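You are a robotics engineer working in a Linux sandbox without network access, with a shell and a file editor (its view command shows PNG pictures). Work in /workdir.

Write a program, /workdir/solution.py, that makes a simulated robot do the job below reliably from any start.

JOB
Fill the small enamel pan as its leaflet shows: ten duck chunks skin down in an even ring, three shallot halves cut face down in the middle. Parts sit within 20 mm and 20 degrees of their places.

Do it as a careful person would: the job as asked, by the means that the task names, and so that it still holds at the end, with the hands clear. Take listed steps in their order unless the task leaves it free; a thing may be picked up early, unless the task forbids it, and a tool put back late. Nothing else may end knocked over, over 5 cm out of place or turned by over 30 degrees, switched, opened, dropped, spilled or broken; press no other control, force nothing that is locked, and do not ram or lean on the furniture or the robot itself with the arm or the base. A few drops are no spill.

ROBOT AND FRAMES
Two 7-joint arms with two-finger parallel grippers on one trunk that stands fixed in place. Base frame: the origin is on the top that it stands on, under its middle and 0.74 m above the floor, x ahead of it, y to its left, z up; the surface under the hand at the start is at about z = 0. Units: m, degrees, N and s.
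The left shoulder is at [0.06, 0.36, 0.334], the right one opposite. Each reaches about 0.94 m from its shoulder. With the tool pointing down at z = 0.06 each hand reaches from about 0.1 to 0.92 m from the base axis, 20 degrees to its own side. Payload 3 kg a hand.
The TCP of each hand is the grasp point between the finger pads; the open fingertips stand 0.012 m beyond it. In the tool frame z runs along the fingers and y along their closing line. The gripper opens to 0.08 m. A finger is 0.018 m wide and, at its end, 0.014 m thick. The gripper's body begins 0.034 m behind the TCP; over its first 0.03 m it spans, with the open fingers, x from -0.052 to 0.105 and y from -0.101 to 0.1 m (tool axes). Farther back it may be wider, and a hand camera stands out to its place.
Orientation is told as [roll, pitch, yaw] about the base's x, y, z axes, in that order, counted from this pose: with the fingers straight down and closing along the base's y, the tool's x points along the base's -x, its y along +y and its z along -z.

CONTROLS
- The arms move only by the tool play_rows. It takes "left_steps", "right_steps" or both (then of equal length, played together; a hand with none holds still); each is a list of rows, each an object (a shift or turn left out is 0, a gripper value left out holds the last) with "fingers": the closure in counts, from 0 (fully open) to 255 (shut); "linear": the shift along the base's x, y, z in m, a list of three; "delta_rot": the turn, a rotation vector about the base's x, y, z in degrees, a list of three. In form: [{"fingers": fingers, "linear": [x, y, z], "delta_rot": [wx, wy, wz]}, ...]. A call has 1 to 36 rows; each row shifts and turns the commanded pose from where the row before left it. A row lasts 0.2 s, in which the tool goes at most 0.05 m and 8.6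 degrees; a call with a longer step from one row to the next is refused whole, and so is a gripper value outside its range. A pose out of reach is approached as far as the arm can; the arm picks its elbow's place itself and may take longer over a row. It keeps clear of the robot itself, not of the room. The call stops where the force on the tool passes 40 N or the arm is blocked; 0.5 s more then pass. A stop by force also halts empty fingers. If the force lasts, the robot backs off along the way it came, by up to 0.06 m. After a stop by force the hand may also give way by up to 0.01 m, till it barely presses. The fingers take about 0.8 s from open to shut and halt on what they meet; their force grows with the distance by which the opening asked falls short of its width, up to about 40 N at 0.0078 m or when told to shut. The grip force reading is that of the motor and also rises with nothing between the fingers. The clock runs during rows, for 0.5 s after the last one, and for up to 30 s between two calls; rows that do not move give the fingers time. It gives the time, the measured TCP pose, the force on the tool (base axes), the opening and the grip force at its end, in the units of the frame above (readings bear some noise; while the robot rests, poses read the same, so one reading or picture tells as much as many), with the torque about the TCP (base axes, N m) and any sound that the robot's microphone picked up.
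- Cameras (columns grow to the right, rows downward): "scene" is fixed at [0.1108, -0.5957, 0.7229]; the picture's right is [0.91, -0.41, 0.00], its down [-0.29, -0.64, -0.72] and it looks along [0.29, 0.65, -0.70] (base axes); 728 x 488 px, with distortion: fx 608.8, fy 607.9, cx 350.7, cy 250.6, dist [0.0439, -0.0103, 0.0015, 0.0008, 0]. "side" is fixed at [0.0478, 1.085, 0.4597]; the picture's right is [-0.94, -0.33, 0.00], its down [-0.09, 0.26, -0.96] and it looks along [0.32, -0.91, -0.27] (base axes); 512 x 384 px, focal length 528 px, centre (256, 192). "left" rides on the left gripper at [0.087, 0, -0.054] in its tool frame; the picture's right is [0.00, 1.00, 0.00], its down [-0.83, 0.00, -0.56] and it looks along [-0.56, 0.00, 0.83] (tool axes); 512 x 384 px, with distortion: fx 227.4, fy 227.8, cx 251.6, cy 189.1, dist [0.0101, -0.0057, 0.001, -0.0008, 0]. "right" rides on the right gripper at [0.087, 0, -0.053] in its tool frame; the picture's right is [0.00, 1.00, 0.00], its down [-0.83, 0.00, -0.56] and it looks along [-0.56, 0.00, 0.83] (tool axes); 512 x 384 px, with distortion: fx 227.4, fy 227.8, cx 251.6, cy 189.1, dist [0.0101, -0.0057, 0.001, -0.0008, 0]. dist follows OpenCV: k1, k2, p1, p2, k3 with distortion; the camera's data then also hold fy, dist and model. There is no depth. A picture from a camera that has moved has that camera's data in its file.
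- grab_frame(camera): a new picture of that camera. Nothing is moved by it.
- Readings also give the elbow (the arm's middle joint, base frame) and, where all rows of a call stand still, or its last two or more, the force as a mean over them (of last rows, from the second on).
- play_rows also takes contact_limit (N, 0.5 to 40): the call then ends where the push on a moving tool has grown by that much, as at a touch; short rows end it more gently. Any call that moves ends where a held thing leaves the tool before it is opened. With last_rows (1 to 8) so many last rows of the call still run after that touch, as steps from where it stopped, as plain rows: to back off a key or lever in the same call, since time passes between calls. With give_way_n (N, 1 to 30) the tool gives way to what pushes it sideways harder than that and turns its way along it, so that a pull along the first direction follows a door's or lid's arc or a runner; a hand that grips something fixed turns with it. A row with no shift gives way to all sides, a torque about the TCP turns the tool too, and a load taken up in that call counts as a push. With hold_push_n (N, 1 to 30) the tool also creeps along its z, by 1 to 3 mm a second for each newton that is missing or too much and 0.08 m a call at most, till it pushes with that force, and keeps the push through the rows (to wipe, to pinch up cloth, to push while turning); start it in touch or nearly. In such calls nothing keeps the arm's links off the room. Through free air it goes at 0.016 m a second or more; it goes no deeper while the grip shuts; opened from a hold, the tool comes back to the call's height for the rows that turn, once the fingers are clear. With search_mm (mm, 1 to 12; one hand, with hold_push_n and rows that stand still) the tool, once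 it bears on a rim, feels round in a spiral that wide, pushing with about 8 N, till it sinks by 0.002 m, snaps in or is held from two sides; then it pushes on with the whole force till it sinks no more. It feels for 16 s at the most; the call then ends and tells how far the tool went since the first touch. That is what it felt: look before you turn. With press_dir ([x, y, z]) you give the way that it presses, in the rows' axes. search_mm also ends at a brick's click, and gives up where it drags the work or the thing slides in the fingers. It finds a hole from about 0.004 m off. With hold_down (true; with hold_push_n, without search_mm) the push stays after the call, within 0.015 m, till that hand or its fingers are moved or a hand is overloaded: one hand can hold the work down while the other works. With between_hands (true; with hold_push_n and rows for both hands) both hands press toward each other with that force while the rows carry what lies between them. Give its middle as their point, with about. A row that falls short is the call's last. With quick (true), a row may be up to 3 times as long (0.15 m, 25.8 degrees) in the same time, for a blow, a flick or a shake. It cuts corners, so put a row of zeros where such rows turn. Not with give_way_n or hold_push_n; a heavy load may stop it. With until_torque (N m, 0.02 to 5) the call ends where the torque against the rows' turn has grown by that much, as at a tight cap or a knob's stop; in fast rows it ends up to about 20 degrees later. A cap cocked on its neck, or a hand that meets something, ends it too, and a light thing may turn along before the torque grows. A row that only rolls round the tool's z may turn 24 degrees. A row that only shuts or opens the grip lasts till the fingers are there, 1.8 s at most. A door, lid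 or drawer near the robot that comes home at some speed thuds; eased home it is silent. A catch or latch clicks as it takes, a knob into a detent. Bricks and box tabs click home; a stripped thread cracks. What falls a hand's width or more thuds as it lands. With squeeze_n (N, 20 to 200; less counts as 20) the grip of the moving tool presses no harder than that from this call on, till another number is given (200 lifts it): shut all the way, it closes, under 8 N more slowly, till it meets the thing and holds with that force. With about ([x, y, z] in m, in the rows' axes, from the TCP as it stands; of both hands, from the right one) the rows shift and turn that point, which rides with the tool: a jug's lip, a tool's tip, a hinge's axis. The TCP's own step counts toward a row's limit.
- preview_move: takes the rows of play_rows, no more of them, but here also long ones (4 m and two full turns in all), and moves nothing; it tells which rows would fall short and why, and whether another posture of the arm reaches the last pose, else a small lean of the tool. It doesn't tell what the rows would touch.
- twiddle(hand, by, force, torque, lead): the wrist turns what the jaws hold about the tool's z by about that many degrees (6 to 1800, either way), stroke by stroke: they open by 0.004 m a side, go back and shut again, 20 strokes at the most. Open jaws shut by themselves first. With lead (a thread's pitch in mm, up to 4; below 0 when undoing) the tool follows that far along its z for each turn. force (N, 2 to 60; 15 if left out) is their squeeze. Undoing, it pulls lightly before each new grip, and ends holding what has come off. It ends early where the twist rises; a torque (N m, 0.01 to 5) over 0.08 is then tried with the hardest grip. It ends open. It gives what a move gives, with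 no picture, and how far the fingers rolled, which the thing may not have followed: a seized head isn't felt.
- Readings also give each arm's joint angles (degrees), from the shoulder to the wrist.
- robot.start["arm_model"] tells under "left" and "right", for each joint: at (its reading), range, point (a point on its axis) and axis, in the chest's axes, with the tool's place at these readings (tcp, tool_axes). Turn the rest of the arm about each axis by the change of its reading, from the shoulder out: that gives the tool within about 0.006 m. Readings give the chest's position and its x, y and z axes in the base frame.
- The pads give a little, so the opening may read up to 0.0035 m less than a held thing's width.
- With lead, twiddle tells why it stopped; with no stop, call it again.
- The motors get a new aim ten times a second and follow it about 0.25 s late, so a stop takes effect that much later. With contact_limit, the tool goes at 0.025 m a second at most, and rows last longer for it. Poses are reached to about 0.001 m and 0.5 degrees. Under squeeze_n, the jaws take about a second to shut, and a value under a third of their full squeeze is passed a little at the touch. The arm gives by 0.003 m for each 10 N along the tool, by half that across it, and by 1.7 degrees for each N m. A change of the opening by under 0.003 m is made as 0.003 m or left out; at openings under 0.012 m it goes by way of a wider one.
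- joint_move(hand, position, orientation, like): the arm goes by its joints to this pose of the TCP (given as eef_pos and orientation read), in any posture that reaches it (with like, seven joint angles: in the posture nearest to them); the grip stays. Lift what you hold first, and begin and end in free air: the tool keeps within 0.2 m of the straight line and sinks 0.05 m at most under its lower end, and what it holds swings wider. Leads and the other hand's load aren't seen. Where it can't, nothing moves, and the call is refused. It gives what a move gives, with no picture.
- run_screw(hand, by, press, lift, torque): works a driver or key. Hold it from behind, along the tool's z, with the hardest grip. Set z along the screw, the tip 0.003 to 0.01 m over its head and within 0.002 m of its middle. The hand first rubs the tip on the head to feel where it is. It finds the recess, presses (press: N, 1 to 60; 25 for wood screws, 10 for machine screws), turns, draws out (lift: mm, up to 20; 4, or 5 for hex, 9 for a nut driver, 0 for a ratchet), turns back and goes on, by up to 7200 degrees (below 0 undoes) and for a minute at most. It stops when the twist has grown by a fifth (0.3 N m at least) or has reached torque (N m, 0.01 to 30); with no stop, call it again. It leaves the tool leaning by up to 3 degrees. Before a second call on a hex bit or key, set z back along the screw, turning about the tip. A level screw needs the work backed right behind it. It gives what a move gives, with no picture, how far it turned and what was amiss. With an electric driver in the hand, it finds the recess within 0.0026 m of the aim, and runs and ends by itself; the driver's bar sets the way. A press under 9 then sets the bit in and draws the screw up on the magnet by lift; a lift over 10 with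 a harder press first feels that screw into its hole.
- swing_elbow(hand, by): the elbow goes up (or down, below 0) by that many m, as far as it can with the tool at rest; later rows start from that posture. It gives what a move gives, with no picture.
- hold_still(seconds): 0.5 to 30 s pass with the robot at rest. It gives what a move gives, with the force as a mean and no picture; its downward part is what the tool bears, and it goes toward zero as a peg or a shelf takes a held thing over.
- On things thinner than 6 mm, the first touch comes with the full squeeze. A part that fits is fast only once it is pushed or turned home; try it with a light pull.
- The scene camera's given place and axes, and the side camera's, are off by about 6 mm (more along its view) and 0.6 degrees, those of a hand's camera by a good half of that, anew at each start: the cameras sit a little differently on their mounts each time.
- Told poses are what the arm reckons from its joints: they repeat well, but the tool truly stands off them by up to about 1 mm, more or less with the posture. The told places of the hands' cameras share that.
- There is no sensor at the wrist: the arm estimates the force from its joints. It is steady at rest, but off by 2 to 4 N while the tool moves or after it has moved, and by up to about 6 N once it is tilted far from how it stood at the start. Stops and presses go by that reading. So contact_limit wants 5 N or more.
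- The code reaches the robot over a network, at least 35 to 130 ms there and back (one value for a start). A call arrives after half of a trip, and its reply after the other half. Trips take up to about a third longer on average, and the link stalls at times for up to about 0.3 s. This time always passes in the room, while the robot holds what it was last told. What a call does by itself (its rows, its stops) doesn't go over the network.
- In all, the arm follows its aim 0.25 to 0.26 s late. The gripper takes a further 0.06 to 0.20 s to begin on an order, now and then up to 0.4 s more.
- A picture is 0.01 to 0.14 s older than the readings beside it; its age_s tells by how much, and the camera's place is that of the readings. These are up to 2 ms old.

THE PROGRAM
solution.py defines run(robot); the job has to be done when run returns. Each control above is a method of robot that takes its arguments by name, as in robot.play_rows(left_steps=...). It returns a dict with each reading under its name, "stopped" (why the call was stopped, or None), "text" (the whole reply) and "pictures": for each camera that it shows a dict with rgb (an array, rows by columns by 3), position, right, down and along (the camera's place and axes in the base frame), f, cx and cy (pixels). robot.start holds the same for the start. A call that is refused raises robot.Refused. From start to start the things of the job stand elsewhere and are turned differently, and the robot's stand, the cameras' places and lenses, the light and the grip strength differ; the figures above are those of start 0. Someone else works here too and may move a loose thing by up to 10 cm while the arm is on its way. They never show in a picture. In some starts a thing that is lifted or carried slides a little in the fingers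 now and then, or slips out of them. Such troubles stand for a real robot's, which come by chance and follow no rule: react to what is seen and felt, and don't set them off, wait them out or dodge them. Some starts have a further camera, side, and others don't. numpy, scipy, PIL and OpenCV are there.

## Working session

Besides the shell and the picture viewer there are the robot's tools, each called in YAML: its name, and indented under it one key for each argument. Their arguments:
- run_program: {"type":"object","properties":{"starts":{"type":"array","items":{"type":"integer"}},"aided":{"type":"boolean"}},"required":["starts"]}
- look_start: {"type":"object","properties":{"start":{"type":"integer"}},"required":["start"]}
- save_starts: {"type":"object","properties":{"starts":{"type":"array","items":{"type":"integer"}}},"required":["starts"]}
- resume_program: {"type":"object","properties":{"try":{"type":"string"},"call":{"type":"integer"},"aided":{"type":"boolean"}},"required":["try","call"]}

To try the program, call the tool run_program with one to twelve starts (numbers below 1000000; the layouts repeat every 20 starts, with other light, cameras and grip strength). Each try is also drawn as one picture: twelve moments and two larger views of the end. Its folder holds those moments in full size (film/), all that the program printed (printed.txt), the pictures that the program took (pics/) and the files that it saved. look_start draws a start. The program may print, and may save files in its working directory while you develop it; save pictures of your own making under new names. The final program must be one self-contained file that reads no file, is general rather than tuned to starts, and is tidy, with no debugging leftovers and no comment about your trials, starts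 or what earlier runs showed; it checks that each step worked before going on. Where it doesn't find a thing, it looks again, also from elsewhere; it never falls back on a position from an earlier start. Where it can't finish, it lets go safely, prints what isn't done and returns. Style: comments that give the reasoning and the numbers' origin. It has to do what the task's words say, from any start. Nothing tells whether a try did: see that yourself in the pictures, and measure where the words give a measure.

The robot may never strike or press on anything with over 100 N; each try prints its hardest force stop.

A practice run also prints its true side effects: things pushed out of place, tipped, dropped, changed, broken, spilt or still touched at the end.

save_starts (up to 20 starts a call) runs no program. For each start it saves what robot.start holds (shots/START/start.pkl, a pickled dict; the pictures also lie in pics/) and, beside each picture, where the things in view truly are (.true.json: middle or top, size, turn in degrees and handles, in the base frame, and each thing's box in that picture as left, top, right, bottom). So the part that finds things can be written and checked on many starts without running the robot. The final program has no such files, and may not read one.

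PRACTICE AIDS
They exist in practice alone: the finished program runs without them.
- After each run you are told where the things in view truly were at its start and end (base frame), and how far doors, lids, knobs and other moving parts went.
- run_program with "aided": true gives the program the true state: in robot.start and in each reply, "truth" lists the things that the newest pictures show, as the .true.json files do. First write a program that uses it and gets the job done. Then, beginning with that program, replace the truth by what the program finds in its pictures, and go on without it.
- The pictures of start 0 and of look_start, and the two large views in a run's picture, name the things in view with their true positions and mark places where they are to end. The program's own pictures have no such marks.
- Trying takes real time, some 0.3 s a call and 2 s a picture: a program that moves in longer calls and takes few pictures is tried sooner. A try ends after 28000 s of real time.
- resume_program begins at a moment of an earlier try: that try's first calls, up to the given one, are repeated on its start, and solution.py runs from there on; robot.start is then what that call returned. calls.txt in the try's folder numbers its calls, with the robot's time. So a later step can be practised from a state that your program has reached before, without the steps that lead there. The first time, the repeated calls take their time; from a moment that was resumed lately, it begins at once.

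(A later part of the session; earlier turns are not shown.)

```bash
cd /workdir && cat src/d_room.py src/e_part.py
```

```text
CEILING = 0.28  # above all that stands on the top; the leaflets are 0.265 m high
BOARD_HALF, BOARD_Z = np.array([0.14, 0.054]), 0.01


def on_board(points, board, margin=0.0):
    middle, yaw = board
    return np.all(np.abs((points[..., :2] - middle) @ turn_z(yaw)[:2, :2]) < BOARD_HALF - margin, axis=-1)


def find_boards(views):
    """The two boards as (middle, yaw). In light or shade, walnut's hue lies 15 degrees under the top's."""
    walnut, seen = 0, 0.5
    for view in views:
        red, green, blue = np.moveaxis(view.sample(cv2.blur(view.rgb, (3, 3)), GRID + BOARD_Z * UP) * 1.0, 2, 0)
        hue = np.degrees(np.arctan2(green - blue, red - green))
        free = view.sample(view.open, GRID + BOARD_Z * UP)
        wooden = (free > 0) & (red > 1.15 * green) & (green > blue)
        walnut = walnut + wooden * np.exp(-0.5 * ((hue - np.median(hue[wooden]) + 16) / 6) ** 2)
        seen = seen + free
    yaws, votes = np.arange(-90, 90, 2.0), []
    for yaw in yaws:
        inside, near = on_board(AROUND, (0, yaw)), on_board(AROUND, (0, yaw), -0.012)
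        votes.append(cv2.filter2D(np.float32(walnut / seen), -1, 2.0 * inside - near, borderType=cv2.BORDER_CONSTANT))
    votes, boards = np.array(votes), []
    for _ in range(2):
        k, i, j = np.unravel_index(np.argmax(votes), votes.shape)
        boards.append((GRID[i, j, :2], yaws[k]))
        votes[:, on_board(GRID, boards[-1], -0.05)] = 0
    return boards


def texture(view):
    """The picture's fine pattern at unit contrast, undistorted, with a fourth channel for 'seen'."""
    matrix = view.matrix()
    smaller = np.array([[0.75, 0, -0.125], [0, 0.75, -0.125], [0, 0, 1]]) @ matrix
    maps = cv2.initUndistortRectifyMap(matrix, view.dist, None, smaller, (384, 288), cv2.CV_32FC1)
    level = cv2.remap(cv2.GaussianBlur(np.log(view.rgb + np.float32(20)), (0, 0), 0.8), *maps, cv2.INTER_LINEAR)
    seen = cv2.erode(cv2.remap(view.open, *maps, cv2.INTER_NEAREST), np.ones((5, 5), np.uint8), borderValue=0)
    fine = level - cv2.GaussianBlur(level, (0, 0), 2.5)
    fine /= np.sqrt(cv2.GaussianBlur(np.sum(fine ** 2, axis=2), (0, 0), 2) + 0.015 ** 2)[..., None]
    return smaller @ view.axes.T, np.dstack([fine * seen[..., None], seen.astype(np.float32)])


def stereo_heights(views):
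    """A height map of all that stands on the top; what no two pictures see through counts as solid."""
    lenses, patterns = zip(*map(texture, views))
    back = cv2.WARP_INVERSE_MAP

    def from_plane(i, z):
        x, y, top = views[i].place
        return lenses[i] @ [[1, 0, -x], [0, 1, -y], [0, 0, z - top]]

    # Each pixel's height is the level at which its pattern best matches the nearest other pictures.
    surfaces = []
    for i, view in enumerate(views):
        spans = np.array([np.linalg.norm(other.place - view.place) for other in views])
        nearest = [j for j in np.argsort(spans) if spans[j] > 0.03][:6]
        best, surface = np.full((2, 288, 384), 0.2, np.float32)
        for z in view.place[2] - 1 / np.linspace(1 / (view.place[2] + 0.008), 1 / 0.14, 64):
            to_plane = np.linalg.inv(from_plane(i, z))
            others = sum(cv2.warpPerspective(patterns[j], from_plane(j, z) @ to_plane, (384, 288),
                                             flags=cv2.INTER_LINEAR | back) for j in nearest)
            match = cv2.transform(others * patterns[i], np.array([[1.0, 1, 1, 0]]))
            match = cv2.GaussianBlur(match, (0, 0), 2) / (others[..., 3] + 1.5)
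            surface[match > best] = z
            best = np.maximum(best, match)
        surfaces.append(np.where(best > 0.2, surface, np.float32(9)))

    # From the ceiling down, a column ends at its first solid cell or after its last free one.
    from_cells = [[0, CELL, TOP_LOW[0]], [CELL, 0, TOP_LOW[1]], [0, 0, 1]]
    heights, ended = np.full(GRID.shape[:2], CEILING, np.float32), np.zeros(GRID.shape[:2], bool)
    for z in np.arange(CEILING, 0, -0.003):
        free, solid = np.zeros((2,) + heights.shape, np.uint8)
        for i, surface in enumerate(surfaces):
            if z < views[i].place[2] - 0.05:
                seen = cv2.warpPerspective(surface, from_plane(i, z) @ from_cells, heights.shape[::-1],
                                           flags=cv2.INTER_NEAREST | back, borderValue=9)
                free += seen < z - 0.003
                solid += np.abs(seen - z) <= 0.003
        ended |= (solid >= 3) & (solid >= free)
        heights[~ended & (free >= 2) & (free > solid)] = z - 0.003
    return cv2.medianBlur(heights, 5)


# Half sizes. A chunk's axes run along it, across it and from its skin to its meat; a shallot half's
# last axis runs from its cut face to its dome.
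HALF = {"chunk": np.array([0.0155, 0.012, 0.013]), "shallot": np.array([0.0165, 0.0165, 0.010])}
WANTED = {"shallot": 3, "chunk": 10}
# Their outlines: a chunk tapers from 31 to 25.5 mm toward its meat, with 2.5 mm rounded off its edges.
CORNERS = {"chunk": [(np.array([x, 0.0118, 0.013]) - 0.0025 * cut) * [front, side, end]
                     for x, end in ((0.0155, -1), (0.01275, 1))
                     for front in (1, -1) for side in (1, -1) for cut in 1 - np.eye(3)],
           "shallot": [0.0172 * np.cos(rise) * heading(around) + (0.0225 * np.sin(rise) - 0.01) * UP
                       for rise in np.radians([0, 25, 50, 75]) for around in range(0, 360, 30)]}
FACES = {kind: np.unique(ConvexHull(points).equations.round(6), axis=0) for kind, points in CORNERS.items()}
LAYERS = (-0.005, -0.0095)  # along a chunk's last axis: 18 mm of meat, 4.5 mm of fat, then the skin
# How a part can rest, after what turn it looks the same, and how likely that is: a shallot cut face
# down, and a chunk skin down, on its long side, skin up or on its end.
RESTS = {"shallot": [(np.eye(3), 1, 1.0)],
         "chunk": [(np.eye(3), 180, 1.0), (turn([np.pi / 2, 0, 0]), 360, 1.0), (turn_y(180), 180, 0.93),
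                   (turn_y(90), 360, 0.93)]}

# Each surface in the hand cameras: its hue (degrees), its redness and the log of its red over that of
# the part's top, first as the usual value and then as the spread.
LOOKS = np.array([
    [(2, 0.23, 0.0), (4, 0.07, 0.12)], [(3, 0.36, -0.7), (5, 0.11, 0.45)],  # meat, facing up and aside
    [(22, 0.11, 0.2), (8, 0.04, 0.13)], [(19, 0.20, -0.4), (7, 0.09, 0.45)],  # fat
    [(20, 0.28, -0.25), (5, 0.12, 0.28)], [(11, 0.42, -0.9), (7, 0.15, 0.55)],  # skin
    [(-13, 0.22, 0.0), (5, 0.06, 0.15)], [(-11, 0.30, -0.45), (5, 0.08, 0.35)],  # shallot
    [(24, 0.17, -0.8), (5, 0.05, 0.35)], [(36, 0.15, -0.45), (5, 0.04, 0.35)],  # the boards, the top
    [(60, 0.07, 0.1), (8, 0.03, 0.4)], [(0, 0, 0), (5, 0.06, 0.4)]], np.float32)  # the pan, the ground at hand
SURFACES = 8  # the first so many belong to the parts
PIXEL, STAMP = 0.001, 28  # parts are drawn on a level grid, out to so many pixels from their middle
LEAST_MATCH = 0.7  # a part scores from 1.2 in glare to 3.5, bare ground below 0


@dataclass(eq=False)
class Part:
    kind: str
    centre: np.ndarray
    axes: np.ndarray
    match: float = 0.0  # how well the pictures bear it out: its mean log odds against bare ground

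    @classmethod
    def resting(cls, kind, spot, axes):
        part = cls(kind, np.array(spot, float), axes)
        part.centre[2] += part.half_height()
        return part

    def half_height(self, turned=np.eye(3)):
        upward, half = np.abs((turned @ self.axes)[..., 2, :]), HALF[self.kind]
        if self.kind == "shallot":
            return np.hypot(upward[..., 0], upward[..., 1]) * half[0] + upward[..., 2] * half[2]
        return upward @ half

    def foot(self):
        return self.centre - self.half_height() * UP

    def face_down(self):
        return self.axes[2, 2] > 0.9

    def turn_from(self, other):
        """The least turn, as a rotation vector in degrees, that makes the other part lie like this one."""
        if self.kind == "shallot":
            return np.zeros(3)
        turns = Rotation.from_matrix([self.axes @ turn_z(flip) @ other.axes.T for flip in (0, 180)])
        return min(turns.as_rotvec(degrees=True), key=np.linalg.norm)

    def surfaces(self, eye, points):
        """Which of its surfaces lies on the ray from the eye through each point, -1 where none does."""
        normals, offsets = np.float32(FACES[self.kind][:, :3]), FACES[self.kind][:, 3]
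        start, rays = (eye - self.centre) @ self.axes, np.float32((points - eye) @ self.axes)
        slopes = np.tensordot(normals, rays, (1, 2)) + np.float32(1e-12)
        meets = np.float32(-normals @ start - offsets)[:, None, None] / slopes
        entries = np.where(slopes < 0, meets, -9)
        entry = entries.max(axis=0)
        layer = np.digitize(start[2] + entry * rays[..., 2], LAYERS) if self.kind == "chunk" else 3
        aside = (normals @ self.axes[2])[entries.argmax(axis=0)] < 0.7
        return np.where(entry < np.where(slopes > 0, meets, 9).min(axis=0), 2 * layer + aside, -1)


def colours(view, points):
    """Hue, redness and log red at the points, and whether they have the colour of meat or shallot."""
    red, green, blue = np.moveaxis(view.sample(view.rgb.astype(np.float32), points), 2, 0)
    hue, redness = np.degrees(np.arctan2(green - blue, red - green)), (red - green) / (red + green + blue + 20)
    return np.dstack([hue, redness, np.log(red + 10)]), (np.abs(hue + 6) < 18) & (redness > 0.12)


def edge_field(images):
    """Slopes as complex numbers, squared so that an edge counts the same whichever side is brighter."""
    down, across = np.gradient(images, axis=(1, 2))
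    return (down + 1j * across) ** 2


def evidence(view, points, others):
    """Maps of each surface's log odds against bare ground, then two of the edges; 0 where blocked."""
    looks, fleshy = colours(view, points)
    free = view.sample(view.open, points) > 0
    for other in others:
        free &= other.surfaces(view.place, points) < 0
    if np.sum(fleshy & free) < 50:
        return np.zeros((SURFACES + 2,) + free.shape)
    looks[..., 2] -= np.percentile(looks[..., 2][fleshy & free], 75)
    usual, spread = LOOKS[:, 0, None, None].copy(), LOOKS[:, 1, None, None]
    usual[-1] = np.median(looks[free], axis=0)
    # Heavy tails, a floor under the shares and a cap on the edges keep glints from outvoting the rest.
    fits = 1 / np.prod((1 + ((looks - usual) / spread) ** 2 / 3) ** 2 * spread, axis=3)
    shares = fits / fits.sum(axis=0)
    shares[[0, 1, 6, 7]] += 0.5 * shares[[6, 7, 0, 1]]  # under some lights meat and shallot look alike
    shares[[0, 6]] += 0.3 * shares[2]  # and a glint on either looks like fat
    odds = np.log((shares[:SURFACES] + 0.05) / (shares[SURFACES:].sum(axis=0) + 0.05))
    edges = edge_field(np.moveaxis(np.sqrt(view.sample(view.rgb.astype(np.float32), points)), 2, 0)).sum(axis=0)
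    edges *= 18 / (np.abs(edges) + 0.5)
    return np.vstack([odds, [edges.real, edges.imag]]) * free


def best_fit(guesses, weights, views, others, reach):
    """The guess that the pictures bear out best when it may shift by up to reach; all stand on one spot."""
    foot, span = guesses[0].foot(), round(reach / PIXEL)
    patch = foot + plane_grid(*np.outer([-1, 1.001], [span + STAMP] * 2) * PIXEL, PIXEL, 0.016)
    stamp, size = patch[span:-span, span:-span], patch.shape[:2]
    others = [other for other in others if np.linalg.norm(other.centre - foot) < 0.09]
    votes, areas = 0, 0
    for view in views:
        drawn = np.array([guess.surfaces(view.place, stamp) for guess in guesses])
        areas = areas + np.sum(drawn >= 0, axis=(1, 2))
        shapes = [np.float32(drawn == surface) for surface in range(SURFACES)]
        outlines = sum(edge_field(ndimage.gaussian_filter(shape, (0, 0.7, 0.7)))
                       for shape in (sum(shapes), sum(shapes[::2]), sum(shapes[2:4])))  # all, its top, its fat
        for shape, odds in zip([*shapes, outlines.real, outlines.imag], evidence(view, patch, others)):
            votes = votes + fft.rfft2(shape, size).conj() * fft.rfft2(np.float32(odds))
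    votes = fft.irfft2(votes, size)[:, :2 * span + 1, :2 * span + 1]
    best, i, j = np.unravel_index(np.argmax(votes * np.reshape(weights, (-1, 1, 1))), votes.shape)
    guess = guesses[best]
    return Part(guess.kind, guess.centre + PIXEL * np.array([i - span, j - span, 0]), guess.axes,
                votes[best, i, j] / areas[best])


def fit_part(kind, spot, views, others, reach, like=None):
    """The part that rests within reach of a spot: first roughly, lying in any way, then finely."""
    guesses, weights = zip(*((Part.resting(kind, spot, turn_z(yaw) @ axes), weight)
                             for axes, period, weight in RESTS[kind] for yaw in range(0, period, 12)))
    if like:  # from above, a chunk that lies skin down is nearly square, so what is expected has a lead
        weights = [1.15 if np.linalg.norm(guess.turn_from(like)) < 40 else weight
                   for guess, weight in zip(guesses, weights)]
    part = best_fit(guesses, weights, views, others, reach)
    turns = np.arange(-10, 11, 2) if part.kind == "chunk" else [0]
    return best_fit([Part(part.kind, part.centre, turn_z(by) @ part.axes) for by in turns], 1, views, others, 0.003)


def refind(part, view, scene, reach):
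    """The part as a close picture shows it, or None if it is not within reach of where it should be."""
    others = [other for other in scene.parts if other is not part]
    seen = fit_part(part.kind, part.foot(), [view], others, reach + 0.004, part)
    near = np.abs(seen.foot() - part.foot()).max() <= reach
    return seen if near and seen.match > LEAST_MATCH else None


def sight(view, points):
    """How well a view shows the points: best from near and straight above, not at all beyond 55 degrees."""
    rays = view.place - points
    distance = np.linalg.norm(rays, axis=-1)
    return view.sample(view.open, points) * np.maximum(rays[..., 2] / distance - 0.57, 0) / distance


def blurred(grid_map, spread):
    return cv2.GaussianBlur(grid_map, (0, 0), spread / CELL)


def find_spots(views, sights, heights):
    """Low patches of the parts' colour and size, each as its cell and its kind, and the map of that colour."""
    looks, fleshy = map(np.array, zip(*(colours(view, GRID + 0.025 * UP) for view in views)))
    weights = sights * fleshy
    share = weights.sum(axis=0) / (sights.sum(axis=0) + 0.1)
    blobs = blurred(share, 0.007) - blurred(share, 0.014)
    peaks = np.argwhere((blobs == ndimage.maximum_filter(blobs, 9)) & (blobs > 0.12) & (heights < 0.075))
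    peaks = sorted(map(tuple, peaks), key=lambda cell: -blobs[cell])[:28]
    # The light shifts all hues, but the chunks stay within 4 degrees of the median and the shallots 9 or more under it.
    hue = blurred(np.sum(weights * looks[..., 0], axis=0), 0.005) / (blurred(weights.sum(axis=0), 0.005) + 1e-6)
    median = np.median([hue[cell] for cell in peaks[:13]] or 0)
    return [(cell, "shallot" if hue[cell] < median - 6.5 else "chunk") for cell in peaks], share


def find_parts(views, scene, heights, known):
    """The parts on the top; known holds them as they were last seen."""
    sights = np.array([sight(view, GRID + 0.025 * UP) for view in views], np.float32)
    spots, share = find_spots(views, sights, heights)
    sights = ndimage.minimum_filter(sights, (1, 15, 15))
    ring = 0.027 * np.array([heading(angle) for angle in range(0, 360, 15)])
    parts = []
    for (i, j), kind in spots:
        spot, best = GRID[i, j], [views[k] for k in np.argsort(-sights[:, i, j])[:7]]  # enough to outvote glare
        like = next((old for old in known if old.kind == kind and np.linalg.norm((old.centre - spot)[:2]) < 0.012), None)
        # Off the boards and the pan there are red tools; unlike a part, they go on past a part's size.
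        ground = scene.ground(spot + 0.3 * ring).max()
        doubt = 0 if ground else 0.3 + 1.6 * share[cells(spot + ring)].max()
        fits = []
        for rise in (0, 0.012, 0.024):  # it may have come to lie on something
            fits.append(fit_part(kind, spot + (ground + rise) * UP, best, parts, 0.008, like))
            fits[-1].match -= doubt + 15 * rise
            if doubt > 1.3 or not 0 < fits[0].match < 1.5:
                break
        part = max(fits, key=lambda fit: fit.match)
        if part.match > LEAST_MATCH and all(np.linalg.norm(part.centre - other.centre) > 0.02 for other in parts):
            parts.append(part)
    parts.sort(key=lambda part: -part.match)
    return [part for kind, count in WANTED.items() for part in [p for p in parts if p.kind == kind][:count]]
```

```bash
cd /workdir && cat src/f_arm.py src/g_scene.py
```

```text
# The hand in the tool frame, as the pictures show it: the palm, the block behind it, the camera with its
# bracket, and balls (middle, radius) for the flange, its plug and the last joint.
FINGERS = np.vstack([finger_section(z) * (1, side, 1) for z in np.linspace(0.012, -0.034, 13) for side in (1, -1)])
BOXES = [((-0.020, -0.101, -0.110), (0.020, 0.101, -0.034)), ((-0.052, -0.018, -0.085), (-0.020, 0.018, -0.040)),
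         ((0.072, -0.014, -0.085), (0.094, 0.014, -0.044)), ((0.094, -0.014, -0.080), (0.108, 0.014, -0.054)),
         ((0.020, -0.010, -0.100), (0.072, 0.010, -0.075))]
PALM = np.vstack([box_skin(*box, 0.01) for box in BOXES])
WRIST = np.array([(0, 0, -0.13, 0.048), (0, 0, -0.17, 0.048), (0, 0, -0.207, 0.06),
                  (0, 0.06, -0.14, 0.03), (0, -0.06, -0.14, 0.03)])
# All of that more coarsely, as balls, with the fingers half open.
OUTLINE = np.vstack([box_skin(*box, 0.045) for box in BOXES + [((-0.009, -0.037, -0.034), (0.009, 0.037, 0.012))]])
OUTLINE = np.vstack([np.pad(OUTLINE, ((0, 0), (0, 1))), WRIST])
# Heights, and how near to the axis of either pedestal the robot's preview lets a hand come there.
KEEP_OUT = (0.145, 0.30), (0.095, 0.14)

LOW, HIGH = 0.067, 0.34  # from here up the hand clears the parts and the rim, from there everything
REST = np.array([0.36, 0.58, 0.42, 30, 0])  # of the left hand: high and well aside
SHIFTS = np.array([[*far * heading(way), 0, 0] for far in np.arange(0, 0.3, 0.01) for way in range(0, 360, 15)])
STILL = {"linear": [0.0, 0.0, 0.0]}


# A pose is [x, y, z, yaw, pitch]. The fingers close level, across the heading that yaw gives; a
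# positive pitch leans the hand toward that heading, and at 34 degrees its camera looks straight down.
def tool_axes(poses):
    return Rotation.from_euler("ZY", poses[..., 3:], degrees=True).as_matrix() @ TOOL_DOWN


def raised(pose, z):
    return np.array([pose[0], pose[1], max(pose[2], z), pose[3], pose[4]])


def upright(pose):
    return pose * [1, 1, 1, 1, 0]


def between(start, end, shift, angle):
    """Evenly spaced poses after start up to end, at most shift (m) and angle (degrees) apart."""
    count = max(np.linalg.norm((end - start)[:3]) / shift, np.linalg.norm((end - start)[3:]) / angle, 1)
    return np.linspace(start, end, int(np.ceil(count)) + 1)[1:]


def unit(v):
    return v / np.linalg.norm(v, axis=-1, keepdims=True)


class Setback(Exception):
    """A step did not go as planned; the scene has to be looked at again."""


class Arm:
    def __init__(self, robot, name):
        self.robot, self.name = robot, name
        self.side = 1 if name == "left" else -1
        self.shoulder = np.add(robot.start["chest position"], robot.start["arm_model"][name]["point"][0])
        self.mirror = np.array([1, self.side, 1, self.side, 1])
        self.mount = None  # of its camera, once that is calibrated
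        self.shunned = []  # poses that were out of reach or came to nothing
        self.read(robot.start)
        self.home = self.pose

    def read(self, reply):
        angles = reply[self.name + "_orientation"]
        self.axes = Rotation.from_euler("xyz", angles, degrees=True).as_matrix() @ TOOL_DOWN
        self.width = reply[self.name + "_width"]
        # The joints tell which of the full turns the yaw is in, so that it is unwound the right way.
        j1, _, j3, _, j5, j6, j7 = reply[self.name + "_joint angles"]
        wound = self.side * (j7 - j1 - j3 + j5 * np.cos(np.radians(j6)))
        self.pose = np.array([*reply[self.name + "_eef_pos"], wound + wrap(angles[2] - wound), angles[1]])

    def wrist(self, poses):
        """Where joints 5 and 6 cross: 0.207 m behind the TCP and 0.088 m aside, by the arm's model."""
        back = -tool_axes(poses)[..., 2]
        flange = poses[:, :3] + 0.207 * back
        inward = (self.shoulder - flange) * [1, 1, 0]
        return flange + 0.088 * unit(inward - back * np.sum(inward * back, axis=1, keepdims=True))

    def twist(self, poses):
        """How far joint 7 is from the middle of its range, -209 to 119 degrees."""
        return poses[:, 3] - bearing((self.wrist(poses) - self.shoulder).T) + 45 * self.side

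    def unwound(self, poses):
        """The same poses, each with its yaw in the full turn that suits joint 7."""
        twist = self.twist(poses)
        return poses + np.outer(wrap(twist) - twist, [0, 0, 0, 1, 0])

    def from_pedestals(self, poses):
        """How much room the hand has before the robot holds it back from a pedestal or a shoulder."""
        x, y, z = np.moveaxis(poses[:, None, :3] + OUTLINE[:, :3] @ np.swapaxes(tool_axes(poses), 1, 2), 2, 0)
        distance = np.hypot(x - self.shoulder[0], np.abs(y) - abs(self.shoulder[1])) - OUTLINE[:, 3]
        return np.min(distance - np.interp(z, *KEEP_OUT), axis=1)

    def unhindered(self, pose):
        """The pose, shifted level by as little as gives the hand room and lets the arm fold or stretch to it."""
        for poses in (pose[None], pose + SHIFTS):
            line = self.wrist(poses) - self.shoulder  # from 0.21 to 0.70 m long between the ends of joint 4
            free = (np.linalg.norm(line[:, :2], axis=1) > 0.25) & (np.linalg.norm(line, axis=1) < 0.67)
            free &= self.from_pedestals(poses) > 0.015
            if free.any():
                break
        return poses[np.argmax(free)]

    def way_up(self, pose, z):
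        """Straight out from among the parts, on up to z, and upright there."""
        above = [raised(pose, LOW + 0.02), raised(pose, z), upright(raised(pose, z))]
        return [raised(pose, LOW), *map(self.unhindered, above)]

    def strain(self, poses):
        """0 for an easy posture, about 1 where the arm is folded, stretched, wound up or in its own way."""
        line, back = self.shoulder - self.wrist(poses), -tool_axes(poses)[..., 2]
        span, inward = np.linalg.norm(line, axis=1), unit(line * [1, 1, 0])
        # With the elbow up, upper arm (0.327 m) and forearm (0.393 m, cranked by 12 degrees) make a triangle.
        corner = np.arccos(np.clip((0.393 ** 2 + span ** 2 - 0.327 ** 2) / (2 * 0.393 * span), -1, 1))
        forearm = np.degrees(np.arcsin(line[:, 2] / span) + corner) + 12
        bend = 90 - forearm - np.degrees(np.arctan2(np.sum(back * inward, axis=1), back[:, 2]))
        sideways = np.degrees(np.arcsin(np.abs(np.cross(inward, back)[:, 2])))
        # With the hand in line with the forearm, a lean to the side swings the elbow far out.
        excess = [(0.29 - span) / 0.07, (span - 0.64) / 0.04, (np.abs(self.twist(poses)) - 130) / 25,
                  (10 - bend) / 25, (sideways - np.maximum(bend, 0) - 8) / 25, 1 - self.from_pedestals(poses) / 0.012]
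        strain = np.sum(np.maximum(excess, 0) ** 2, axis=0)
        for pose in self.shunned:  # such a pose is as good as barred, and those like it are suspect
            apart = np.sum(((poses - pose) / [0.03, 0.03, 0.03, 25, 25]) ** 2, axis=1)
            strain += 0.4 * np.exp(-apart) + 2 * np.exp(-80 * apart)
        return strain

    def rows(self, path, shift, angle):
        """Rows along a path, with a still row at each corner, as the arm follows a quarter second late."""
        rows, pose, axes = [], self.pose, self.axes
        for corner in path:
            if rows and np.allclose(corner, pose):
                continue
            for step in between(pose, corner, shift, angle):
                turned = Rotation.from_matrix(tool_axes(step) @ axes.T).as_rotvec(degrees=True)
                rows.append({"linear": (step - pose)[:3].tolist(), "delta_rot": turned.tolist()})
                pose, axes = step, tool_axes(step)
            rows.append(STILL)
        return rows

    def play(self, rows, **options):
        """Plays rows, 36 to a call, and tells why they were stopped, or None."""
        for first in range(0, len(rows), 36):
            reply = self.robot.play_rows(**{self.name + "_steps": rows[first:first + 36]}, **options)
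            self.read(reply)
            if reply["stopped"]:
                return reply["stopped"]
        return None

    def at(self, pose):
        return np.linalg.norm((self.pose - pose)[:3]) < 0.005 and np.linalg.norm((self.pose - pose)[3:]) < 3

    def move(self, *path):
        stopped = self.play(self.rows(path, 0.035, 7))
        if stopped or not self.at(path[-1]):
            raise Setback(f"the {self.name} hand did not arrive ({stopped or 'out of reach'})")

    def hop(self, pose):
        """Goes to an upright pose by the joints, with the elbow straight up; under rows it wanders off."""
        j1 = -self.side * bearing(pose[:2] - self.shoulder[:2])
        with contextlib.suppress(self.robot.Refused):
            self.read(self.robot.joint_move(hand=self.name, position=pose[:3].tolist(), orientation=[0, 0, wrap(pose[3])],
                                            like=[j1, 0, 0, 115, 0, 65, self.side * pose[3] + j1]))

    def travel(self, pose):
        """Goes up to where the hand clears everything, and over to stand high and upright above a pose."""
        way, goal = self.way_up(self.pose, HIGH), self.way_up(pose, HIGH)[-1]
        self.play(self.rows(way, 0.035, 7))
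        if self.pose[2] < HIGH - 0.01:  # the rows have led the arm into its own way
            self.hop(way[-1])
        if self.pose[2] < HIGH - 0.01:
            raise Setback(f"the {self.name} hand could not be lifted")
        self.hop(goal)
        if not self.at(goal):
            self.move(self.unhindered((self.pose + goal) / 2), goal)

    def lower(self, pose):
        """Goes down by feel, slowly for the last centimetre, and tells by how much a touch cut it short."""
        for goal, shift in ((pose + [0, 0, 0.01, 0, 0], 0.005), (pose, 0.002)):
            if self.pose[2] > goal[2] and self.play(self.rows([goal], shift, 3), contact_limit=7):
                break
        return self.pose[2] - pose[2]

    def reaches(self, path):
        rows = [row for row in self.rows(path, 0.25, 60) if row is not STILL]
        try:
            return "every row is in reach" in self.robot.preview_move(**{self.name + "_steps": rows})["text"]
        except self.robot.Refused:
            return False

    def open(self, opening):
        self.play([{"fingers": int(round(255 * (1 - opening / 0.08)))}, STILL])

    def shut(self):
        """Grips with the least force that the jaws offer, and tells the width held."""
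        self.play([{"fingers": 255}, STILL], squeeze_n=20)
        return self.width

    def look(self):
        picture = self.robot.grab_frame(camera=self.name)["pictures"][self.name]
        return View(picture, self.width, np.zeros(6) if self.mount is None else self.mount)


# The pan from its middle outward, as radius and height: the floor, its rounded edge, the wall, the bead.
FLOOR_Z = 0.005
PAN_PROFILE = np.array([(0.100, FLOOR_Z), (0.108, 0.008), (0.1145, 0.045), (0.119, 0.045)])
# The leaflet's view from above, scaled by the pan: radius and bearings from the far handle. Both radii
# are taken in by 3 to 4 mm, which leaves a finger equal room inside and outside the ring.
LAYOUT = {"shallot": (0.0245, np.arange(0, 360, 120)), "chunk": (0.0725, np.arange(18, 360, 36))}


def disc(radius):
    size = 2 * round(radius / CELL) + 1
    return cv2.getStructuringElement(cv2.MORPH_ELLIPSE, (size, size))


def cells(points):
    index = np.rint((points[..., :2] - TOP_LOW) / CELL).astype(int)
    return np.clip(index[..., 0], 0, GRID.shape[0] - 1), np.clip(index[..., 1], 0, GRID.shape[1] - 1)


class Scene:
    """What is known of the top: pan, boards and parts by their shapes, all else as a height map."""

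    def __init__(self, pan, pan_yaw, boards):
        self.pan, self.pan_yaw, self.boards = pan, pan_yaw, boards
        self.parts, self.clutter = [], np.zeros(GRID.shape[:2])

    def in_pan(self, points, margin=0.0):
        return np.linalg.norm(points[..., :2] - self.pan, axis=-1) < RIM_RADIUS + margin

    def handles(self, margin=0.0):
        local = np.abs((GRID[..., :2] - self.pan) @ turn_z(self.pan_yaw)[:2, :2])
        return (local[..., 0] < 0.148 + margin) & (local[..., 1] < 0.042 + margin) & ~self.in_pan(GRID)

    def ground(self, points):
        """The height of the top, a board or the pan's floor under the points."""
        boarded = np.any([on_board(points, board) for board in self.boards], axis=0)
        return np.where(self.in_pan(points), FLOOR_Z, boarded * BOARD_Z)

    def take_clutter(self, heights):
        """Keeps what pan, boards and parts do not explain; stereo draws things about 1 cm too wide."""
        known = self.in_pan(GRID, 0.016) | self.handles(0.014)
        for part in self.parts:
            known |= (np.linalg.norm((GRID - part.centre)[..., :2], axis=2) < 0.034) & (heights < part.centre[2] + 0.03)
        known |= heights < cv2.dilate(self.ground(GRID), disc(0.01)) + 0.011
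        self.clutter = cv2.morphologyEx(np.where(known, 0, heights), cv2.MORPH_OPEN, disc(0.004))

    def heights(self, without=None):
        radius = np.linalg.norm(GRID[..., :2] - self.pan, axis=2)
        heights = np.max([self.clutter, self.ground(GRID), np.interp(radius, *PAN_PROFILE.T, right=0),
                          self.handles() * (HANDLE_Z + 0.004)], axis=0)
        for part in self.parts:
            if part is without:
                continue
            offset, rise = (GRID - part.centre)[..., :2], part.half_height()
            if part.kind == "shallot" and part.face_down():
                dome = 1 - np.sum(offset ** 2, axis=2) / HALF["shallot"][0] ** 2
                top = np.where(dome > 0, part.centre[2] - rise + 2 * rise * np.sqrt(np.abs(dome)), 0)
            else:
                top = np.all(np.abs(offset @ part.axes[:2]) < HALF[part.kind], axis=2) * (part.centre[2] + rise)
            heights = np.maximum(heights, top)
        return heights

    def places(self, kind):
        """Each place's middle and its bearing from the pan's middle."""
        radius, bearings = LAYOUT[kind]
        return [(self.pan + radius * heading(self.pan_yaw + b)[:2], self.pan_yaw + b) for b in bearings]

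    def seated(self, part, shift=0.010, angle=11):
        """Whether a part sits in a place; by default within about half of what the job allows."""
        if not part.face_down() or part.centre[2] > FLOOR_Z + part.half_height() + 0.008:
            return False
        return any(np.linalg.norm(part.centre[:2] - middle) < shift
                   and (part.kind == "shallot" or abs(wrap(bearing(part.axes[:, 1]) - outward, 180)) < angle)
                   for middle, outward in self.places(part.kind))


GAPS_WANTED = np.array([0.004, 0.008, 0.02])  # fingers, palm, wrist: the farther from the TCP, the less sure
LEVELS = np.concatenate([np.arange(0, 0.0799, CELL), np.arange(0.08, 0.4, 0.01)])


class Clearance:
    """The distance from any point to a height map's things, below zero inside them."""

    def __init__(self, heights):
        self.heights, layers, gap = heights, [], -CELL
        for z, rise in zip(LEVELS, np.diff(LEVELS, prepend=-CELL)):
            solid = np.uint8(heights > z)
            outside, inside = (cv2.distanceTransform(m, cv2.DIST_L2, 3) * CELL - CELL / 2 for m in (1 - solid, solid))
            gap = np.where(solid, np.maximum(z - heights, -inside), np.minimum(outside, gap + rise))
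            layers.append(np.float32(gap))
        self.layers = np.array(layers)

    def at(self, points):
        level = np.rint(np.interp(points[..., 2], LEVELS, np.arange(len(LEVELS)))).astype(int)
        return self.layers[(level, *cells(points))] + points[..., 2] - LEVELS[level]

    def gaps(self, arm, poses, openings):
        """For each pose, the least distance of the fingers, the palm and the wrist from things."""
        axes, tcp = np.swapaxes(tool_axes(poses), 1, 2), poses[:, None, :3]
        fingers = FINGERS + np.sign(FINGERS) * [0, 0.5, 0] * np.reshape(openings, (-1, 1, 1))
        wrist = np.min(self.at(tcp + WRIST[:, :3] @ axes) - WRIST[:, 3], axis=1)
        return np.column_stack([self.at(tcp + fingers @ axes).min(axis=1), self.at(tcp + PALM @ axes).min(axis=1),
                                np.minimum(wrist, self.at(arm.wrist(poses)) - 0.065)])

    def crowding(self, arm, poses, openings):
        """0 with all the room wanted, 1 at a touch."""
        return np.sum(np.maximum(1 - self.gaps(arm, poses, openings) / GAPS_WANTED, 0) ** 2, axis=1)

    def cost(self, arm, poses, openings):
        return self.crowding(arm, poses, openings) + arm.strain(poses)

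    def route(self, arm, start, goal):
        """Up, across at the lowest height that leaves 2 cm all round, and down as near to goal as is unhindered.

        The hand crosses upright, since turning it while it leans drags the elbow down.
        """
        for z in np.arange(LOW + 0.02, HIGH + 0.02, 0.02):
            up, down = arm.way_up(start, z), arm.way_up(goal, z)[::-1]
            across = up[2:] + [arm.unhindered((up[-1] + down[0]) / 2)] + down[:2]
            poses = np.vstack([between(*leg, 0.015, 8) for leg in zip(across, across[1:])])
            if self.gaps(arm, poses, 0.05).min() > 0.02:
                break
        return up[:2] + across + down[2:3]
```

```bash
cd /workdir && cat src/h_plan.py src/i_job.py
```

```text
# A chunk on its edge tips over at 46 degrees, so the hand swings it through 64 and lets it settle.
# At a lean beyond -32 degrees the camera would meet the ground, beyond 52 the block.
TIP = 64
LEANS = np.arange(-32, 53, 4)
# The jaws' play round the part, the grip's shift toward the side of the lean, and what that choice costs.
GRIPS = [(0.014, 0, 0), (0.007, 0, 0.15), (0.012, 0.004, 0.25)]
HOVER = np.array([0, 0, 0.065, 0, 0])  # over a grasp: the part shows above the fingertips
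CARRY = np.array([0, 0, 0.085, 0, 0])  # over a release: a held part clears the rim, and the camera sees it


@dataclass
class Grasp:
    arm: Arm
    part: Part
    pose: np.ndarray
    width: float
    opening: float
    tip: int  # +1 or -1 to tip the part over forward or backward, 0 to keep it as it lies
    to_pan: bool
    cost: float
    release: np.ndarray = None  # the pose in which the part is let go
    after: Part = None  # the part as it will then lie


def ways_to_take(part):
    """Each way as (yaw, width, tip, to_pan, cost), where cost counts the steps that the way wastes."""
    if part.kind == "shallot":
        return [(yaw, 2 * HALF["shallot"][0], 0, True, 0) for yaw in range(0, 360, 15)]
    ways = []
    for axis in np.argsort(np.abs(part.axes[2]))[:2]:
        for yaw in bearing(part.axes[:, axis]) + np.array([-90, 90]):
            width, skin = 2 * HALF["chunk"][axis], -part.axes[:, 2]
            # The ring leaves room for the fingers only inside and outside, so it goes in held across.
            ready = part.face_down() and axis == 1
            ways.append((yaw, width, 0, ready, 0 if ready else 1.5))
            if not part.face_down() and axis != 2:
                ways += [(yaw, width, tip, False, 0.2) for tip in (1, -1) if tip * skin @ heading(yaw) > -0.5]
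    return ways


def grasps(arm, part, room):
    """All grasps of a part by one arm, with their costs."""
    options, poses = [], []
    for way, lean, (play, shift, risk) in itertools.product(ways_to_take(part), LEANS, GRIPS):
        yaw, width, tip, to_pan, waste = way
        if not LEANS[0] <= lean + tip * TIP <= LEANS[-1] or (to_pan and (abs(lean) > 28 or shift)):
            continue
        pose = np.array([*(part.centre + shift * np.sign(lean) * heading(yaw)), yaw, lean])
        if part.kind == "shallot":
            # The dome is upright only at its foot, so the fingertips go down to 3 mm over the ground.
            fingers = tool_axes(pose)
            pose[:2] -= 0.008 * fingers[:2, 2]
            pose[2] += 0.003 - HALF["shallot"][2] + 0.012 * abs(fingers[2, 2]) + 0.009 * abs(fingers[2, 0])
        else:
            pose[2] += part.half_height() - (0.006 if tip else 0.0035)  # the pads cover its upper two thirds
        poses.append(pose)
        options.append((width, width + play, tip, to_pan, waste + risk + (not tip) * abs(lean) / 100))
    poses = arm.unwound(np.array(poses))
    costs = room.cost(arm, poses, [option[1] for option in options])
    found = [Grasp(arm, part, pose, *option[:4], option[4] + cost) for pose, option, cost in zip(poses, options, costs)]
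    useful = [grasp for grasp in found if grasp.tip or grasp.to_pan]
    return useful if min(grasp.cost for grasp in useful) < 1 else found  # merely moving it aside is a last resort


def targets_in_pan(scene, grasp):
    """Rows of x, y, z, yaw, pitch and cost for every free place of the part's kind."""
    rows, lean = [], grasp.pose[4]
    for middle, outward in scene.places(grasp.part.kind):
        if all(other is grasp.part or np.linalg.norm(other.centre[:2] - middle) > 0.034 for other in scene.parts):
            yaws = outward + (np.array([-90, 90]) if grasp.part.kind == "chunk" else np.arange(0, 360, 15))
            rows += [(*middle, FLOOR_Z, yaw, pitch, abs(pitch - lean) / 100)
                     for yaw in yaws for pitch in {lean, lean / 2, 0}]
    return np.reshape(rows, (-1, 6))


def targets_aside(scene, grasp, room):
    """Rows as above for level spots with room for a part; food belongs on a board rather than the top."""
    ground = scene.ground(GRID)
    level = cv2.dilate(room.heights, disc(0.026)) < cv2.erode(ground, disc(0.026)) + 0.002
    spots = np.dstack([GRID[..., :2], ground])[::7, ::7][(level & ~scene.in_pan(GRID))[::7, ::7]]
    costs = np.linalg.norm((spots - grasp.part.centre)[:, :2], axis=1) + 1.0 * (spots[:, 2] == 0)
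    return np.reshape([(*spots[i], yaw, grasp.pose[4] + grasp.tip * TIP, costs[i])
                       for i in np.argsort(costs)[:110] for yaw in range(0, 360, 20)], (-1, 6))


def add_release(scene, grasp, room):
    """Gives the grasp its best way to put the part down, and adds the cost of that."""
    arm, part = grasp.arm, grasp.part
    targets = targets_in_pan(scene, grasp) if grasp.to_pan else targets_aside(scene, grasp, room)
    if not len(targets):
        grasp.cost = np.inf
        return
    poses = arm.unwound(targets[:, :5])
    turned = tool_axes(poses) @ tool_axes(grasp.pose).T
    poses[:, :3] += turned @ (grasp.pose[:3] - part.centre) + np.outer(part.half_height(turned), UP)
    costs = targets[:, 5] + room.cost(arm, poses, grasp.width + 0.005) + np.abs(poses[:, 3] - grasp.pose[3]) / 2000
    short_list = np.argsort(costs)[:60]
    lying = turn_y(90 * grasp.tip) @ turn_z(-grasp.pose[3]) @ part.axes  # its axes after a release at yaw 0
    if not grasp.to_pan:  # there it has to be taken up again, for a step that gets it on
        onward = [(0, 0, 0.02, yaw, (0, -16, 48)[tip])
                  for yaw, _, tip, to_pan, _ in ways_to_take(Part(part.kind, part.centre, lying)) if tip or to_pan]
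        costs[short_list] += np.min([room.cost(arm, arm.unwound(upright(targets[short_list, :5]) + way), 0.044)
                                     for way in onward], axis=0)
    best = short_list[np.argmin(costs[short_list])]
    grasp.release, yaw = poses[best], poses[best, 3]
    above = np.array(arm.way_up(grasp.pose + HOVER, 0.2)[1:3] + arm.way_up(grasp.release + CARRY, 0.2)[1:3])
    grasp.cost += costs[best] + room.crowding(arm, above, grasp.opening).sum()
    grasp.after = Part.resting(part.kind, targets[best, :3] + 0.007 * grasp.tip * heading(yaw), turn_z(yaw) @ lying)


def best_grasp(scene, arms, working, room):
    """The next step with the most room to it, or None if every one would run into something."""
    loose = [part for part in scene.parts if not scene.seated(part)]
    options = [grasp for arm in arms for part in loose for grasp in grasps(arm, part, room)]
    if any(part.kind == "shallot" for part in loose):
        # The shallots go in first, as on the leaflet; till then a chunk is only moved to make room.
        options = [grasp for grasp in options if grasp.part.kind == "shallot" or not grasp.to_pan]
        for grasp in options:
            grasp.cost += grasp.part.kind == "chunk"
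    for grasp in options:
        grasp.cost += 0.3 * (grasp.arm is not working) - 0.5 * (scene.in_pan(grasp.part.centre) or grasp.to_pan)
    best, least, rooms = None, 5.0, {}
    for count, grasp in enumerate(sorted(options, key=lambda grasp: grasp.cost)[:60]):
        if grasp.cost > least - 0.15 or (count > 10 and least < 1):
            break
        if grasp.part not in rooms:
            rooms[grasp.part] = Clearance(scene.heights(without=grasp.part))
        add_release(scene, grasp, rooms[grasp.part])
        if grasp.cost < least:
            best, least = grasp, grasp.cost
    return best


# Where each hand looks from: x, y, z, yaw and pitch for the left one, mirrored for the right. The views
# lie about 0.12 m apart for stereo, high over leaflets and tools, and are turned to show the mount's error.
SURVEY = np.array([
    (0.27, 0.33, 0.27, 10, 34), (0.40, 0.33, 0.27, 20, 30), (0.52, 0.32, 0.31, 10, 30), (0.52, 0.19, 0.31, 0, 30),
    (0.52, 0.06, 0.31, 0, 30), (0.45, -0.03, 0.21, 0, 34), (0.45, -0.17, 0.21, -20, 20), (0.36, -0.20, 0.21, -90, 25),
    (0.28, -0.16, 0.22, -150, 25), (0.36, -0.03, 0.20, -60, 25), (0.24, -0.16, 0.21, 0, 34), (0.26, -0.02, 0.21, 0, 34)])
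SURVEY_SHIFTS = [(0, 0, 0, 0, 0), (-0.03, 0.04, 0.02, 10, 0), (-0.015, -0.04, 0.03, -10, 0)]  # one look after another
MOST_STEPS, MOST_SETBACKS = 70, 14  # the job takes 23 steps if all goes well


class Job:
    def __init__(self, robot):
        self.arms = [Arm(robot, "left"), Arm(robot, "right")]
        self.working = self.arms[0]
        self.shifts = itertools.cycle(SURVEY_SHIFTS)
        self.scene = None
        self.held = None  # the grasp that is under way, from shutting the fingers to opening them

    def call(self, arm, pose):
        """Sends the other arm to rest, and brings this one over a pose."""
        for other in self.arms:
            if other is not arm and not other.at(REST * other.mirror):
                other.travel(REST * other.mirror)
        self.working = arm
        arm.travel(pose)

    def survey(self):
        """Looks over the whole top with both hands and builds the scene anew."""
        views, path = [], SURVEY + next(self.shifts)
        for arm in sorted(self.arms, key=lambda arm: arm is not self.working):
            self.call(arm, path[0] * arm.mirror)
            arm.open(0.08)
            own = []
            for pose in path * arm.mirror:
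                arm.move(pose)
                own.append(arm.look())
            if arm.mount is None:
                arm.mount = calibrate(own)
            if arm.mount is None:
                raise Setback(f"the pictures of the {arm.name} camera do not agree")
            views += own
        pan = find_pan(views, self.scene.pan_yaw if self.scene else 0)
        if pan is None:
            raise Setback("the pan was not found")
        scene, heights = Scene(*pan, find_boards(views)), stereo_heights(views)
        scene.parts = find_parts(views, scene, heights, self.scene.parts if self.scene else [])
        scene.take_clutter(heights)
        self.scene = scene

    def choose(self):
        """The best next step that the robot's own preview finds in reach, with its hand over it, or None."""
        room = Clearance(self.scene.heights())
        for _ in range(40):
            grasp = best_grasp(self.scene, self.arms, self.working, room)
            if grasp is None:
                break
            arm = grasp.arm
            self.call(arm, grasp.pose)
            there = arm.way_up(grasp.pose + HOVER, HIGH)[:0:-1] + [raised(grasp.pose, LOW), grasp.pose]
            onward = room.route(arm, grasp.pose, grasp.release + CARRY) + [raised(grasp.release, LOW), grasp.release]
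            if arm.reaches(there + onward + arm.way_up(grasp.release, HIGH)):
                return grasp
            arm.shunned.append(grasp.release if arm.reaches(there) else grasp.pose)
        return None

    def pick(self, grasp):
        """Takes the part, or tells by False that it lies otherwise than planned."""
        arm, part = grasp.arm, grasp.part
        arm.move(*arm.way_up(grasp.pose + HOVER, HIGH)[:0:-1])
        seen = refind(part, arm.look(), self.scene, 0.012)
        if seen is None:
            arm.shunned.append(grasp.pose)
            raise Setback(f"a {part.kind} is no longer where it was")
        shift, turned = seen.centre - part.centre, seen.turn_from(part)
        part.centre, part.axes = seen.centre, seen.axes
        if np.linalg.norm(shift) > 0.005 or np.linalg.norm(turned) > 12:
            return False
        grasp.pose = grasp.pose + [*shift, turned[2], 0]
        arm.open(grasp.opening)
        arm.move(grasp.pose + HOVER / 2)
        if arm.lower(grasp.pose) > 0.004:
            arm.shunned.append(grasp.pose)
            raise Setback(f"the hand touched something over a {part.kind}")
        self.held = grasp
        if not -0.006 < arm.shut() - grasp.width < 0.002:  # the pads give by up to 3.5 mm
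            arm.shunned.append(grasp.pose)
            if part.kind == "shallot" or not 0.018 < arm.width < 0.033:
                raise Setback(f"the fingers closed to {arm.width:.3f} m on a {part.kind}")
            part.axes = part.axes @ turn_z(90)  # its length was taken for its width
            self.let_go()
            return False
        self.scene.parts.remove(part)
        return True

    def put(self, grasp):
        arm, scene, kind, width = grasp.arm, self.scene, grasp.part.kind, grasp.arm.width
        arm.move(*Clearance(scene.heights()).route(arm, arm.pose, grasp.release + CARRY))
        if grasp.to_pan and not pan_stays(arm.look(), scene.pan):
            raise Setback("the pan is no longer where it was")
        arm.move(grasp.release + HOVER * 0.6)
        # A part that has slid in the fingers touches down a few mm early, one that meets a neighbour far more.
        if arm.lower(grasp.release - [0, 0, 0.001, 0, 0]) > 0.010 or arm.width < width - 0.009:
            arm.shunned.append(grasp.release)
            raise Setback(f"a {kind} could not be set down as planned")
        self.held = None
        arm.open(arm.width + (0.014 if grasp.tip else 0.007))
        arm.move(raised(arm.pose, LOW), arm.unhindered(arm.pose + CARRY))
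        arm.open(0.05)
        seen = refind(grasp.after, arm.look(), scene, 0.02)
        if seen is None:
            raise Setback(f"a {kind} is not where it was put")
        scene.parts.append(seen)

    def let_go(self):
        """Puts what the hand still holds back where it was taken, and opens the hand."""
        grasp, self.held = self.held, None
        arm = grasp.arm
        if arm.width > 0.012 and np.linalg.norm((arm.pose - grasp.pose)[:3]) > 0.005:
            with contextlib.suppress(Setback):
                arm.move(*Clearance(self.scene.heights()).route(arm, arm.pose, grasp.pose + HOVER),
                         grasp.pose + HOVER / 2)
            arm.lower(arm.pose - (arm.pose - grasp.pose) * [0, 0, 1, 0, 0])
        arm.open(min(arm.width + 0.009, 0.08))

    def lacking(self):
        """For each kind, how many places are not filled to within three quarters of what the job allows."""
        seated = [part.kind for part in self.scene.parts if self.scene.seated(part, 0.015, 15)] if self.scene else []
        return {kind: count - seated.count(kind) for kind, count in WANTED.items() if seated.count(kind) < count}

    def work(self):
        """Steps follow a survey for as long as they go as planned; only a survey can call the job done."""
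        steps = setbacks = idle = 0
        while setbacks < MOST_SETBACKS and idle < len(SURVEY_SHIFTS):
            try:
                self.survey()
                if not self.lacking() or steps >= MOST_STEPS:
                    return
                idle += 1
                if len(self.scene.parts) < sum(WANTED.values()) and idle == 1:
                    continue  # something is hidden: look again from elsewhere before going on without it
                while steps < MOST_STEPS:
                    grasp = self.choose()
                    if grasp is None:
                        break
                    steps, idle = steps + 1, 0
                    if self.pick(grasp):
                        self.put(grasp)
            except Setback as setback:
                print(f"Looking again: {setback}.")
                setbacks += 1
                if self.held:
                    self.let_go()


def run(robot):
    job = Job(robot)
    job.work()
    try:
        for arm in sorted(job.arms, key=lambda arm: arm is not job.working):
            arm.travel(arm.home)
    except Setback as setback:
        print(f"Not done: {setback}.")
    for kind, count in job.lacking().items():
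        print(f"Not done: {count} of the {WANTED[kind]} {kind} places in the pan are not seen to be filled.")
```

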